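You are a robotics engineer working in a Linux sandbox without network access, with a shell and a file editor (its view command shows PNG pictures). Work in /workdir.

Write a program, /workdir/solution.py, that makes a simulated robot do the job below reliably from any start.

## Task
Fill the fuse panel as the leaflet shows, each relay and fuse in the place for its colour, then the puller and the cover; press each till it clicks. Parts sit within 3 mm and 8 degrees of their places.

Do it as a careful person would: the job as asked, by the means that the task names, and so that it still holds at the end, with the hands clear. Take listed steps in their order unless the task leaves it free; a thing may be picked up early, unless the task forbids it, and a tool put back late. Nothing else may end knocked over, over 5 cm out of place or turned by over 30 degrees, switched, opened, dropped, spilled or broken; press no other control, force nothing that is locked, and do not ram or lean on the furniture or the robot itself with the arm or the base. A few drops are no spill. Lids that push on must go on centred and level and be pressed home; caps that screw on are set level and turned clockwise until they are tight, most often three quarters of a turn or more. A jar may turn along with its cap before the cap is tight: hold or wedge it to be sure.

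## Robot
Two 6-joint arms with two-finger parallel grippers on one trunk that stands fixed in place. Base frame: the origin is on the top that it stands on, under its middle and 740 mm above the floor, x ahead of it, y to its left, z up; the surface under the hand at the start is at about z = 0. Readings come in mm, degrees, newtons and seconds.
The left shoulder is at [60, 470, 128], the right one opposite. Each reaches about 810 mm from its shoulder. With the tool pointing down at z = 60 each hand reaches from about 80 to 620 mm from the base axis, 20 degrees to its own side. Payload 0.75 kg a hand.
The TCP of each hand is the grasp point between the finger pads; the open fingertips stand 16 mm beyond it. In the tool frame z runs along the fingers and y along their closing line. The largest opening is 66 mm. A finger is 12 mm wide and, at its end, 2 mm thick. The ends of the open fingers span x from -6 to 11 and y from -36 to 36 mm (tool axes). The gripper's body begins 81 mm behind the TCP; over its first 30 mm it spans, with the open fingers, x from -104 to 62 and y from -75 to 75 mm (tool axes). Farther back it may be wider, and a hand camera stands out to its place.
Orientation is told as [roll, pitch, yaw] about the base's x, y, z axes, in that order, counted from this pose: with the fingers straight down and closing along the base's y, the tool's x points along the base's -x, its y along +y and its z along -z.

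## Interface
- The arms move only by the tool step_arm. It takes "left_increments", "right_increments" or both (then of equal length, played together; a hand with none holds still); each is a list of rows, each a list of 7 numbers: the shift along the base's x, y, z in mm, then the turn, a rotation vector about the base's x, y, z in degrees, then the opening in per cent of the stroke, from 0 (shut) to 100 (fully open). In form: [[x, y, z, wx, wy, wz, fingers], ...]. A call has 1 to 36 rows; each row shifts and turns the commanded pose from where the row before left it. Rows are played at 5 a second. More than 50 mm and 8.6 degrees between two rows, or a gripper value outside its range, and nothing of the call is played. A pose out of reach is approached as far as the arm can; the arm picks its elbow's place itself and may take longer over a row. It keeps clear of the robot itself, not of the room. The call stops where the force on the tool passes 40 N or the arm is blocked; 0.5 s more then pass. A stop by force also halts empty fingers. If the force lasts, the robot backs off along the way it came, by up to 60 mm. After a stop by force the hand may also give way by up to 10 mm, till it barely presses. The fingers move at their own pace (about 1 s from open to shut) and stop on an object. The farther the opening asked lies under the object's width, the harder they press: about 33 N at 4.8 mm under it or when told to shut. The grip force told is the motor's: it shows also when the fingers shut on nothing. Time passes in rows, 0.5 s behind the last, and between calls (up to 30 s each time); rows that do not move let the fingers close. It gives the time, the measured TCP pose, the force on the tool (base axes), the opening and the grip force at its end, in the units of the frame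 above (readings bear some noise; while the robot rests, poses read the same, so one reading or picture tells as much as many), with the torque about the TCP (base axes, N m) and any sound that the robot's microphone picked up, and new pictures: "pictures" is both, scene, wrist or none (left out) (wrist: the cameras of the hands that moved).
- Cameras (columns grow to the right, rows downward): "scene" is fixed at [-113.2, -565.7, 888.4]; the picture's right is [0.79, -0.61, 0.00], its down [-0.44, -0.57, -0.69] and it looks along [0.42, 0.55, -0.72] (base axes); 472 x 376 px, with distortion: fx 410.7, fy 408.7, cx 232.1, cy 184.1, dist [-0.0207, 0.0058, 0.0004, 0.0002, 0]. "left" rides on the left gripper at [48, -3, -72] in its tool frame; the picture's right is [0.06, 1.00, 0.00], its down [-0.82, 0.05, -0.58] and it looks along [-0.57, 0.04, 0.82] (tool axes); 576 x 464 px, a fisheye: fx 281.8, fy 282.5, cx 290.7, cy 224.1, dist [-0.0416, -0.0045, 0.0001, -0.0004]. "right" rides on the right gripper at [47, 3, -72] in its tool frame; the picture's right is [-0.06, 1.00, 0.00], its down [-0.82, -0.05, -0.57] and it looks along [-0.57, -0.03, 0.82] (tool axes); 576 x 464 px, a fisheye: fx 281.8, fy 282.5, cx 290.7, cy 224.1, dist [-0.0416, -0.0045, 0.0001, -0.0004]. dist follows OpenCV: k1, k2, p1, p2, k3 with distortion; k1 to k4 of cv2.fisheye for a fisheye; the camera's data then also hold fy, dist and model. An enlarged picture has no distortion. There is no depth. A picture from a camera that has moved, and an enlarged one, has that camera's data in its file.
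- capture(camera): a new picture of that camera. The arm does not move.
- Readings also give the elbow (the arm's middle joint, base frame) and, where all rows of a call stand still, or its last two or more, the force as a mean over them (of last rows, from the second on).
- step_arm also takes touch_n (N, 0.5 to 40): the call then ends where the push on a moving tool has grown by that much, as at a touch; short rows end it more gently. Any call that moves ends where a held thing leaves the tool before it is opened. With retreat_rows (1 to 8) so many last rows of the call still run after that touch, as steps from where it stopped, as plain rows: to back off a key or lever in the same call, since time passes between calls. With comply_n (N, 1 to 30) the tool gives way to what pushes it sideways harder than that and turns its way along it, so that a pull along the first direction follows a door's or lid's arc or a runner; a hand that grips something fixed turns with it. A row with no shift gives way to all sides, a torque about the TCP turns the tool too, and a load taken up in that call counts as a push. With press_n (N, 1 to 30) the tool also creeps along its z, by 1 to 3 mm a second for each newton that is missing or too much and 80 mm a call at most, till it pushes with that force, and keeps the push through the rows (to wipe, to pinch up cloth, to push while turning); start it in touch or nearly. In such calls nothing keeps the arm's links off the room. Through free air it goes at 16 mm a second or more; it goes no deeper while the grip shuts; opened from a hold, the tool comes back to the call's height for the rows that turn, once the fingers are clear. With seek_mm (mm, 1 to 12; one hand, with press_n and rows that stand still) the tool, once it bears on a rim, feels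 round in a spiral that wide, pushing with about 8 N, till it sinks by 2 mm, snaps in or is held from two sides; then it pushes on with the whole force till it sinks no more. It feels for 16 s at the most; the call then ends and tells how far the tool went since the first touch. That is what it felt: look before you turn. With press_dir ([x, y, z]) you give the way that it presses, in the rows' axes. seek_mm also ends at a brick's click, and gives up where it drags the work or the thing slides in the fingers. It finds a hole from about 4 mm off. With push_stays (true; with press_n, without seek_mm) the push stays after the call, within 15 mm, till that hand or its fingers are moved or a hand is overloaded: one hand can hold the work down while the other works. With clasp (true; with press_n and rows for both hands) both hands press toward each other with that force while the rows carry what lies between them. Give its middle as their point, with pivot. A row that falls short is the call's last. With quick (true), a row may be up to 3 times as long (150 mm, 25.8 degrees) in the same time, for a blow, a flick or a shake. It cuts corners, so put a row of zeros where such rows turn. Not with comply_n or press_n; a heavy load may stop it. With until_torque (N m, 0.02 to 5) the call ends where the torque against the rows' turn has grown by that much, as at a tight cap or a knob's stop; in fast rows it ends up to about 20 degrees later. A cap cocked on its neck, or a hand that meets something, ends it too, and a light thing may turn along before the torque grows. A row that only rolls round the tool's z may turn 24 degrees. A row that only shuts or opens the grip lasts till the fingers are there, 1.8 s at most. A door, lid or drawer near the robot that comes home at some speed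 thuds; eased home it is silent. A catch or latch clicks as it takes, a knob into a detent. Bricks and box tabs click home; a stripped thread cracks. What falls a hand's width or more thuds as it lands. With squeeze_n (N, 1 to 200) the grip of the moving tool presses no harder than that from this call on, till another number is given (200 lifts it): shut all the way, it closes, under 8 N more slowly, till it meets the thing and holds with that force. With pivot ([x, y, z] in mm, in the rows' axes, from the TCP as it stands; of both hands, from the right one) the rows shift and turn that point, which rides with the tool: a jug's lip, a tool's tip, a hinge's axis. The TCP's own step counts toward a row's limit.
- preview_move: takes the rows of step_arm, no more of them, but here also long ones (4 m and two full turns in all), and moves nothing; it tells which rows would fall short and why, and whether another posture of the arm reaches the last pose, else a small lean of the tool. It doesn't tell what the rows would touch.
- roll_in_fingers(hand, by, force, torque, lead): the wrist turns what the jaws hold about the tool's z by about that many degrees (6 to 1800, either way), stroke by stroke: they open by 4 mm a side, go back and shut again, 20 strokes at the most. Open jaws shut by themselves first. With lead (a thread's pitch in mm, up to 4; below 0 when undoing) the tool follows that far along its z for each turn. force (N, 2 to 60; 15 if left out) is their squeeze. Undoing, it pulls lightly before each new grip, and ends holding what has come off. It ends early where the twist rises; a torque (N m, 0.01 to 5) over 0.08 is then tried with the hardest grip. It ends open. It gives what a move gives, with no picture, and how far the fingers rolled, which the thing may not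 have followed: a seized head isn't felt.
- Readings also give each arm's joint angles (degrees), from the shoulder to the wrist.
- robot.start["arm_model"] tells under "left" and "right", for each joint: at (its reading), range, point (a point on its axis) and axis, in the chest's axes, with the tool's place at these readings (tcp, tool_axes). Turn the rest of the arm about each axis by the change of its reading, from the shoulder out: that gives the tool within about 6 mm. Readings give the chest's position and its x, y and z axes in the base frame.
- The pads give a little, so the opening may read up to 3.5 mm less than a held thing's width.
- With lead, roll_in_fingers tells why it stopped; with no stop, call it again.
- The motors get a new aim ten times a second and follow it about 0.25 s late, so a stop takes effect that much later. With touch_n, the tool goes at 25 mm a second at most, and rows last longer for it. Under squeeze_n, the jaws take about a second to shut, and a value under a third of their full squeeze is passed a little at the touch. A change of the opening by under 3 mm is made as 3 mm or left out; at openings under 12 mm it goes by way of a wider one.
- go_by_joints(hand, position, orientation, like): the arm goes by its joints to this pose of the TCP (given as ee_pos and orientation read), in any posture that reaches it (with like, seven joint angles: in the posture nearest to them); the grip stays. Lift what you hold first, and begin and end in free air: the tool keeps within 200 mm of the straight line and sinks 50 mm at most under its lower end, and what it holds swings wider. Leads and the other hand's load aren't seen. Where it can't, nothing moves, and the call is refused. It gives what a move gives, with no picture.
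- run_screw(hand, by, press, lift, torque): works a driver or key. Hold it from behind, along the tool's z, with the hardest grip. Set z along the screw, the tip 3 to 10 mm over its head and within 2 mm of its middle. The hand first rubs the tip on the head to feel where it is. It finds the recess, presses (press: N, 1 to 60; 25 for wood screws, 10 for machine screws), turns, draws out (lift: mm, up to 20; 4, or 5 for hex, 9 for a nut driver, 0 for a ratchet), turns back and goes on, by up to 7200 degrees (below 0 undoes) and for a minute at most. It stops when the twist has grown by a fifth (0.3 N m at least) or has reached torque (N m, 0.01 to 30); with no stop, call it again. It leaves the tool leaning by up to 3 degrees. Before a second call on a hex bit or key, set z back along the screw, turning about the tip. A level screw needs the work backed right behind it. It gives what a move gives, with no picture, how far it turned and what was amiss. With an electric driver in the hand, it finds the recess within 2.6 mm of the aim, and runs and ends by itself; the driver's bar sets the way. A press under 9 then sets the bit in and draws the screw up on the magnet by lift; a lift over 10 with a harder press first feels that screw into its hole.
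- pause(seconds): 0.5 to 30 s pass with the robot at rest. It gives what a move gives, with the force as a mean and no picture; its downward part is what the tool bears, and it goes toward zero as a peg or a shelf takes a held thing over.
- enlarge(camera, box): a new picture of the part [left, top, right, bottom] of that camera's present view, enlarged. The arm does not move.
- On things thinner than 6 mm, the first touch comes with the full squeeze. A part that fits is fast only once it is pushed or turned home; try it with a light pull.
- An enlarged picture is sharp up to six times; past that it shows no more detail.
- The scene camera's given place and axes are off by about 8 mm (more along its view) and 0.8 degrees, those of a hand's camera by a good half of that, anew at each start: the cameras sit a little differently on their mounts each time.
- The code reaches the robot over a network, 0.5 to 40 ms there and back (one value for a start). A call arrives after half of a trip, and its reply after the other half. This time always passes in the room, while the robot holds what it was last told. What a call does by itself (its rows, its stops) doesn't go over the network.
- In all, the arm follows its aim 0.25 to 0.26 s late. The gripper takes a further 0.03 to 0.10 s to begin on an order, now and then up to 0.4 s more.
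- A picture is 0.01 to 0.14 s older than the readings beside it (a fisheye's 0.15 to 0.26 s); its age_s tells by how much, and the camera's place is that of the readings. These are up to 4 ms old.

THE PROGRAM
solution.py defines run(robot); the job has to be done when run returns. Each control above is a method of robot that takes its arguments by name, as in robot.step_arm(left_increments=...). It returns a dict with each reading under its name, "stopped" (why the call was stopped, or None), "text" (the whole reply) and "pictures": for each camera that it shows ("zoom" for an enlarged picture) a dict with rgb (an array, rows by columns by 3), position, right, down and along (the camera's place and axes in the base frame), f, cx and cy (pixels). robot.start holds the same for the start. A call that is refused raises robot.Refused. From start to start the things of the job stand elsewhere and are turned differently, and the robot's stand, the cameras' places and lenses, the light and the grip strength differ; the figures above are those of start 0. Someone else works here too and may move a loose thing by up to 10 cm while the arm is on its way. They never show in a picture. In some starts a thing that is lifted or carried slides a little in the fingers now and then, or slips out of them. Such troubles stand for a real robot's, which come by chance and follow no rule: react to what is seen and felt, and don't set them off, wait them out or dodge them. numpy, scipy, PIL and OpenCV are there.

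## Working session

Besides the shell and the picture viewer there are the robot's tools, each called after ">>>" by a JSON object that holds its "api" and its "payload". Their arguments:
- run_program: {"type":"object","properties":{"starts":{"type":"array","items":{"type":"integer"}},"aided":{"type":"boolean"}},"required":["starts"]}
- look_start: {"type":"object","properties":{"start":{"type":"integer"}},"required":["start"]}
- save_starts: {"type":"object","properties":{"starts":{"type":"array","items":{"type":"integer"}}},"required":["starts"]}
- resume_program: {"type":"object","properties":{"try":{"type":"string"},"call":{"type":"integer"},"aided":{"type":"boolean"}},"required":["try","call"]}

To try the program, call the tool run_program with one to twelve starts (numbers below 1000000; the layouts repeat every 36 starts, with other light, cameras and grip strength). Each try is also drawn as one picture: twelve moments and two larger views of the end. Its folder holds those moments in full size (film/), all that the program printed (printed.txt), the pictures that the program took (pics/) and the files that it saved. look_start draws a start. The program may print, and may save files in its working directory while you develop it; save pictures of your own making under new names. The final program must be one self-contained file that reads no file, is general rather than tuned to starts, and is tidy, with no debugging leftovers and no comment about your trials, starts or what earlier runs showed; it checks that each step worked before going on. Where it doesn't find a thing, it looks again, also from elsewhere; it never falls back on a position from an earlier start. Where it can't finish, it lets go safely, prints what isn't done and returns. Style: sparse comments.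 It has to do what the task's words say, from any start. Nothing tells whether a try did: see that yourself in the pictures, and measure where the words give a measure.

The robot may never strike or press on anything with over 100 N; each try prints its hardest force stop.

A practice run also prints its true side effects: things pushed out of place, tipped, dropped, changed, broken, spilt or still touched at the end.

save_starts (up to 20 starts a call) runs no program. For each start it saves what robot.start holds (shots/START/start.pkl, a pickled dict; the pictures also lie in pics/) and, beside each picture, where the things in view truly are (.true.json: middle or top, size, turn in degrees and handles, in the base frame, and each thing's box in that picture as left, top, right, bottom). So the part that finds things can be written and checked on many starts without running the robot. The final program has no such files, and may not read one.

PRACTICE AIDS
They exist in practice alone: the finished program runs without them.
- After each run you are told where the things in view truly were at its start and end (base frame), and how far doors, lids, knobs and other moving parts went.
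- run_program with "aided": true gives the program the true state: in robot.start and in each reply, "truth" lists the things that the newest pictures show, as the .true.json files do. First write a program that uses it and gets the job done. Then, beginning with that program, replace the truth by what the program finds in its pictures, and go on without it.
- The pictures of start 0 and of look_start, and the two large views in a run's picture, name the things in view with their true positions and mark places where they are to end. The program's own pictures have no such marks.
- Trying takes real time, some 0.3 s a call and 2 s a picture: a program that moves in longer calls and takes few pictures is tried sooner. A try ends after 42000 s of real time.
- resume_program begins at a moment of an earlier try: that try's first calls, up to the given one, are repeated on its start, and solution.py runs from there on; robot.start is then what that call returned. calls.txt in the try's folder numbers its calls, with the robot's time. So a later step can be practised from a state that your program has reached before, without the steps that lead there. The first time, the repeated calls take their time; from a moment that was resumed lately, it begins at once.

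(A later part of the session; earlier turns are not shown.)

>>> {"api": "run_program", "payload": {"starts": [31,32,33,34,35]}}

```text
start 31: the program ran to its end; ended at 1113 s after 759 calls; force stops 0; side effects: none; picture: runs/040_start31/film.png
truly, at the start (base frame, mm): cube relay middle [463.0, -224.0, 14.0], turned 127.0 degrees; cube relay middle [446.0, -19.0, 14.0], turned -152.0 degrees; cube relay middle [295.0, -113.0, 17.0], turned 36.0 degrees; slim relay middle [170.0, -233.0, 8.0], turned 77.0 degrees; slim relay middle [317.0, -246.0, 8.0], turned 163.0 degrees; maxi fuse middle [76.0, 173.0, 4.0], turned -112.0 degrees; maxi fuse middle [489.0, 301.0, 4.0], turned 68.0 degrees; maxi fuse middle [436.0, 73.0, 4.0], turned -19.0 degrees; maxi fuse middle [434.0, 148.0, 4.0], turned 166.0 degrees; maxi fuse middle [291.0, 182.0, 4.0], turned 90.0 degrees; maxi fuse middle [140.0, -20.0, 4.0], turned -176.0 degrees; maxi fuse middle [167.0, 55.0, 4.0], turned -28.0 degrees; maxi fuse middle [457.0, 201.0, 4.0], turned -32.0 degrees; fuse puller middle [381.0, -206.0, 25.0], turned -90.0 degrees; panel cover middle [276.0, 407.0, 38.0], turned 163.0 degrees; spare fuse middle [325.0, 218.0, 21.0], turned -90.0 degrees
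truly, at the end (base frame, mm): cube relay middle [343.0, 29.0, 53.0], turned -90.0 degrees; cube relay middle [343.0, 68.0, 52.0], turned -90.0 degrees; cube relay middle [343.0, 107.0, 52.0], turned -90.0 degrees; slim relay middle [343.0, -3.0, 52.0], turned -90.0 degrees; slim relay middle [343.0, -28.0, 52.0], turned -90.0 degrees; maxi fuse middle [289.0, -20.0, 50.0], turned -90.0 degrees; maxi fuse middle [289.0, 2.0, 50.0], turned 90.0 degrees; maxi fuse middle [289.0, 68.0, 50.0], turned -90.0 degrees; maxi fuse middle [289.0, 46.0, 50.0], turned -90.0 degrees; maxi fuse middle [289.0, 24.0, 50.0], turned -90.0 degrees; maxi fuse middle [289.0, 90.0, 50.0], turned -90.0 degrees; maxi fuse middle [289.0, 112.0, 50.0], turned 90.0 degrees; maxi fuse middle [289.0, -42.0, 50.0], turned 90.0 degrees; fuse puller middle [343.0, -50.0, 53.0], turned -90.0 degrees; panel cover middle [315.0, 35.0, 62.0], turned 90.0 degrees; filter element middle [255.0, -420.0, 31.0], turned -90.0 degrees
blue fuse: it does not lie as expected

start 32: the program ran to its end; ended at 1061 s after 741 calls; force stops 0; side effects: none; picture: runs/040_start32/film.png
truly, at the start (base frame, mm): cube relay middle [417.0, -41.0, 14.0], turned 115.0 degrees; cube relay middle [153.0, 34.0, 14.0], turned 98.0 degrees; cube relay middle [300.0, -108.0, 17.0], turned -66.0 degrees; slim relay middle [142.0, -103.0, 8.0], turned -176.0 degrees; slim relay middle [293.0, -293.0, 8.0], turned 108.0 degrees; maxi fuse middle [395.0, 73.0, 4.0], turned 42.0 degrees; maxi fuse middle [294.0, 178.0, 4.0], turned -91.0 degrees; maxi fuse middle [149.0, 265.0, 4.0], turned -17.0 degrees; maxi fuse middle [357.0, -83.0, 4.0], turned -77.0 degrees; maxi fuse middle [234.0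, 158.0, 10.0], turned 175.0 degrees; maxi fuse middle [104.0, 110.0, 4.0], turned -15.0 degrees; maxi fuse middle [407.0, 133.0, 4.0], turned -136.0 degrees; maxi fuse middle [414.0, 248.0, 4.0], turned 71.0 degrees; fuse puller middle [334.0, -208.0, 25.0], turned -88.0 degrees; panel cover middle [366.0, 421.0, 38.0], turned 173.0 degrees; spare fuse middle [275.0, 218.0, 21.0], turned -90.0 degrees
truly, at the end (base frame, mm): cube relay middle [293.0, 107.0, 53.0], turned -90.0 degrees; cube relay middle [293.0, 68.0, 53.0], turned -90.0 degrees; cube relay middle [293.0, 29.0, 53.0], turned -90.0 degrees; slim relay middle [293.0, -3.0, 53.0], turned -91.0 degrees; slim relay middle [293.0, -28.0, 53.0], turned -91.0 degrees; maxi fuse middle [239.0, 112.0, 50.0], turned 90.0 degrees; maxi fuse middle [239.0, 2.0, 50.0], turned -90.0 degrees; maxi fuse middle [239.0, 68.0, 50.0], turned 90.0 degrees; maxi fuse middle [239.0, 46.0, 50.0], turned 90.0 degrees; maxi fuse middle [239.0, 24.0, 50.0], turned 90.0 degrees; maxi fuse middle [239.0, 90.0, 50.0], turned 90.0 degrees; maxi fuse middle [239.0, -20.0, 50.0], turned -90.0 degrees; maxi fuse middle [239.0, -42.0, 50.0], turned 90.0 degrees; fuse puller middle [293.0, -50.0, 53.0], turned 90.0 degrees; panel cover middle [265.0, 35.0, 62.0], turned 90.0 degrees; filter cap middle [315.0, -400.0, 47.0], turned -90.0 degrees

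start 33: the program ran to its end; ended at 1192 s after 801 calls; force stops 0; side effects: none; picture: runs/040_start33/film.png
truly, at the start (base frame, mm): cube relay middle [183.0, -46.0, 14.0], turned 144.0 degrees; cube relay middle [147.0, -144.0, 14.0], turned -164.0 degrees; cube relay middle [469.0, -63.0, 14.0], turned -9.0 degrees; slim relay middle [189.0, -236.0, 8.0], turned 66.0 degrees; slim relay middle [479.0, 80.0, 8.0], turned -148.0 degrees; maxi fuse middle [450.0, 140.0, 4.0], turned 152.0 degrees; maxi fuse middle [460.0, 254.0, 4.0], turned -164.0 degrees; maxi fuse middle [199.0, 49.0, 4.0], turned 145.0 degrees; maxi fuse middle [221.0, 103.0, 4.0], turned 38.0 degrees; maxi fuse middle [419.0, 152.0, 4.0], turned 24.0 degrees; maxi fuse middle [344.0, 174.0, 6.0], turned 130.0 degrees; maxi fuse middle [269.0, 504.0, 4.0], turned 158.0 degrees; maxi fuse middle [452.0, 13.0, 4.0], turned -4.0 degrees; fuse puller middle [426.0, -177.0, 25.0], turned -71.0 degrees; panel cover middle [321.0, 389.0, 38.0], turned 3.0 degrees; relay carrier middle [365.0, -170.0, 8.0], turned -71.0 degrees
truly, at the end (base frame, mm): cube relay middle [343.0, 29.0, 52.0], turned -90.0 degrees; cube relay middle [343.0, 68.0, 52.0], turned -90.0 degrees; cube relay middle [343.0, 107.0, 53.0], turned -90.0 degrees; slim relay middle [343.0, -3.0, 52.0], turned -90.0 degrees; slim relay middle [343.0, -28.0, 52.0], turned -90.0 degrees; maxi fuse middle [289.0, 112.0, 50.0], turned -90.0 degrees; maxi fuse middle [289.0, 90.0, 50.0], turned 90.0 degrees; maxi fuse middle [289.0, 68.0, 50.0], turned -90.0 degrees; maxi fuse middle [289.0, -42.0, 50.0], turned 90.0 degrees; maxi fuse middle [289.0, 24.0, 50.0], turned 90.0 degrees; maxi fuse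 middle [289.0, 2.0, 51.0], turned -90.0 degrees; maxi fuse middle [289.0, -20.0, 50.0], turned -90.0 degrees; maxi fuse middle [289.0, 46.0, 50.0], turned 90.0 degrees; fuse puller middle [343.0, -50.0, 53.0], turned 90.0 degrees; panel cover middle [315.0, 35.0, 62.0], turned -90.0 degrees; filter element middle [255.0, -420.0, 31.0], turned -90.0 degrees
yellow fuse: the fingers missed it
yellow fuse: it does not lie as expected
yellow fuse: it does not lie as expected

start 34: the program ran to its end; ended at 1080 s after 766 calls; force stops 0; side effects: none; picture: runs/040_start34/film.png
truly, at the start (base frame, mm): cube relay middle [160.0, -152.0, 14.0], turned 124.0 degrees; cube relay middle [437.0, -54.0, 14.0], turned 100.0 degrees; cube relay middle [487.0, -211.0, 14.0], turned -72.0 degrees; slim relay middle [445.0, 6.0, 8.0], turned -93.0 degrees; slim relay middle [144.0, 12.0, 8.0], turned 73.0 degrees; maxi fuse middle [136.0, 309.0, 4.0], turned 44.0 degrees; maxi fuse middle [222.0, 236.0, 4.0], turned 81.0 degrees; maxi fuse middle [277.0, 171.0, 8.0], turned -90.0 degrees; maxi fuse middle [272.0, 374.0, 4.0], turned 52.0 degrees; maxi fuse middle [439.0, 58.0, 4.0], turned -48.0 degrees; maxi fuse middle [105.0, 105.0, 4.0], turned -160.0 degrees; maxi fuse middle [464.0, 179.0, 4.0], turned 131.0 degrees; maxi fuse middle [191.0, 172.0, 4.0], turned 130.0 degrees; fuse puller middle [381.0, -206.0, 25.0], turned -90.0 degrees; panel cover middle [429.0, 421.0, 38.0], turned -178.0 degrees; relay carrier middle [325.0, -180.0, 8.0], turned -90.0 degrees
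truly, at the end (base frame, mm): cube relay middle [343.0, 29.0, 53.0], turned -90.0 degrees; cube relay middle [343.0, 68.0, 53.0], turned -90.0 degrees; cube relay middle [343.0, 107.0, 53.0], turned -90.0 degrees; slim relay middle [343.0, -3.0, 52.0], turned -90.0 degrees; slim relay middle [343.0, -28.0, 52.0], turned -89.0 degrees; maxi fuse middle [289.0, -20.0, 50.0], turned 90.0 degrees; maxi fuse middle [289.0, 2.0, 50.0], turned 90.0 degrees; maxi fuse middle [289.0, 68.0, 50.0], turned 90.0 degrees; maxi fuse middle [289.0, -42.0, 50.0], turned 90.0 degrees; maxi fuse middle [289.0, 24.0, 50.0], turned 90.0 degrees; maxi fuse middle [289.0, 90.0, 50.0], turned -90.0 degrees; maxi fuse middle [289.0, 112.0, 50.0], turned -90.0 degrees; maxi fuse middle [289.0, 46.0, 50.0], turned 90.0 degrees; fuse puller middle [343.0, -50.0, 53.0], turned -90.0 degrees; panel cover middle [315.0, 35.0, 62.0], turned -90.0 degrees; filter element middle [255.0, -420.0, 31.0], turned -90.0 degrees
blue fuse: it is not to be made out between the fingers

start 35: the program ran to its end; ended at 1376 s after 872 calls; force stops 0; side effects: none; picture: runs/040_start35/film.png
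truly, at the start (base frame, mm): cube relay middle [292.0, -329.0, 14.0], turned 173.0 degrees; cube relay middle [176.0, -64.0, 14.0], turned 35.0 degrees; cube relay middle [233.0, -311.0, 14.0], turned 128.0 degrees; slim relay middle [533.0, -210.0, 8.0], turned 59.0 degrees; slim relay middle [432.0, -124.0, 8.0], turned -42.0 degrees; maxi fuse middle [186.0, 285.0, 4.0], turned -16.0 degrees; maxi fuse middle [54.0, 97.0, 4.0], turned -167.0 degrees; maxi fuse middle [351.0, -154.0, 7.0], turned -98.0 degrees; maxi fuse middle [256.0, 288.0, 4.0], turned 148.0 degrees; maxi fuse middle [448.0, 23.0, 4.0], turned -169.0 degrees; maxi fuse middle [267.0, 123.0, 7.0], turned 90.0 degrees; maxi fuse middle [457.0, 290.0, 4.0], turned -170.0 degrees; maxi fuse middle [444.0, -33.0, 4.0], turned 78.0 degrees; fuse puller middle [381.0, -256.0, 25.0], turned -90.0 degrees; panel cover middle [378.0, 399.0, 38.0], turned 2.0 degrees; spare fuse middle [325.0, 168.0, 21.0], turned -90.0 degrees
truly, at the end (base frame, mm): cube relay middle [343.0, 57.0, 52.0], turned -90.0 degrees; cube relay middle [343.0, 18.0, 52.0], turned -90.0 degrees; cube relay middle [343.0, -21.0, 53.0], turned -89.0 degrees; slim relay middle [343.0, -53.0, 53.0], turned -89.0 degrees; slim relay middle [343.0, -78.0, 53.0], turned -89.0 degrees; maxi fuse middle [289.0, 62.0, 50.0], turned 90.0 degrees; maxi fuse middle [289.0, 40.0, 50.0], turned -90.0 degrees; maxi fuse middle [289.0, 18.0, 50.0], turned -90.0 degrees; maxi fuse middle [289.0, -4.0, 50.0], turned -90.0 degrees; maxi fuse middle [289.0, -26.0, 50.0], turned 90.0 degrees; maxi fuse middle [289.0, -48.0, 50.0], turned -90.0 degrees; maxi fuse middle [289.0, -70.0, 50.0], turned 90.0 degrees; maxi fuse middle [289.0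, -92.0, 50.0], turned -90.0 degrees; fuse puller middle [343.0, -100.0, 53.0], turned -89.0 degrees; panel cover middle [315.0, -15.0, 62.0], turned 90.0 degrees; filter element middle [255.0, -470.0, 31.0], turned -90.0 degrees
black cube: it does not lie as expected
yellow fuse: it does not lie as expected
```

```bash
cd /workdir && ls -la solution.py && wc -l solution.py && python3 -m py_compile solution.py && echo compiled && grep -nE "open\(|pickle|np\.load|imread|imwrite|\.save\(|truth" solution.py | head; ls -dt */ | head -20
```

```text
-rw-r--r-- 1 agent agent 118102 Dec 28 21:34 solution.py
2390 solution.py
compiled
697:    def open(self):
__pycache__/
runs/
exp/
tools/
src/
v/
shots/
pics/
start0/
```

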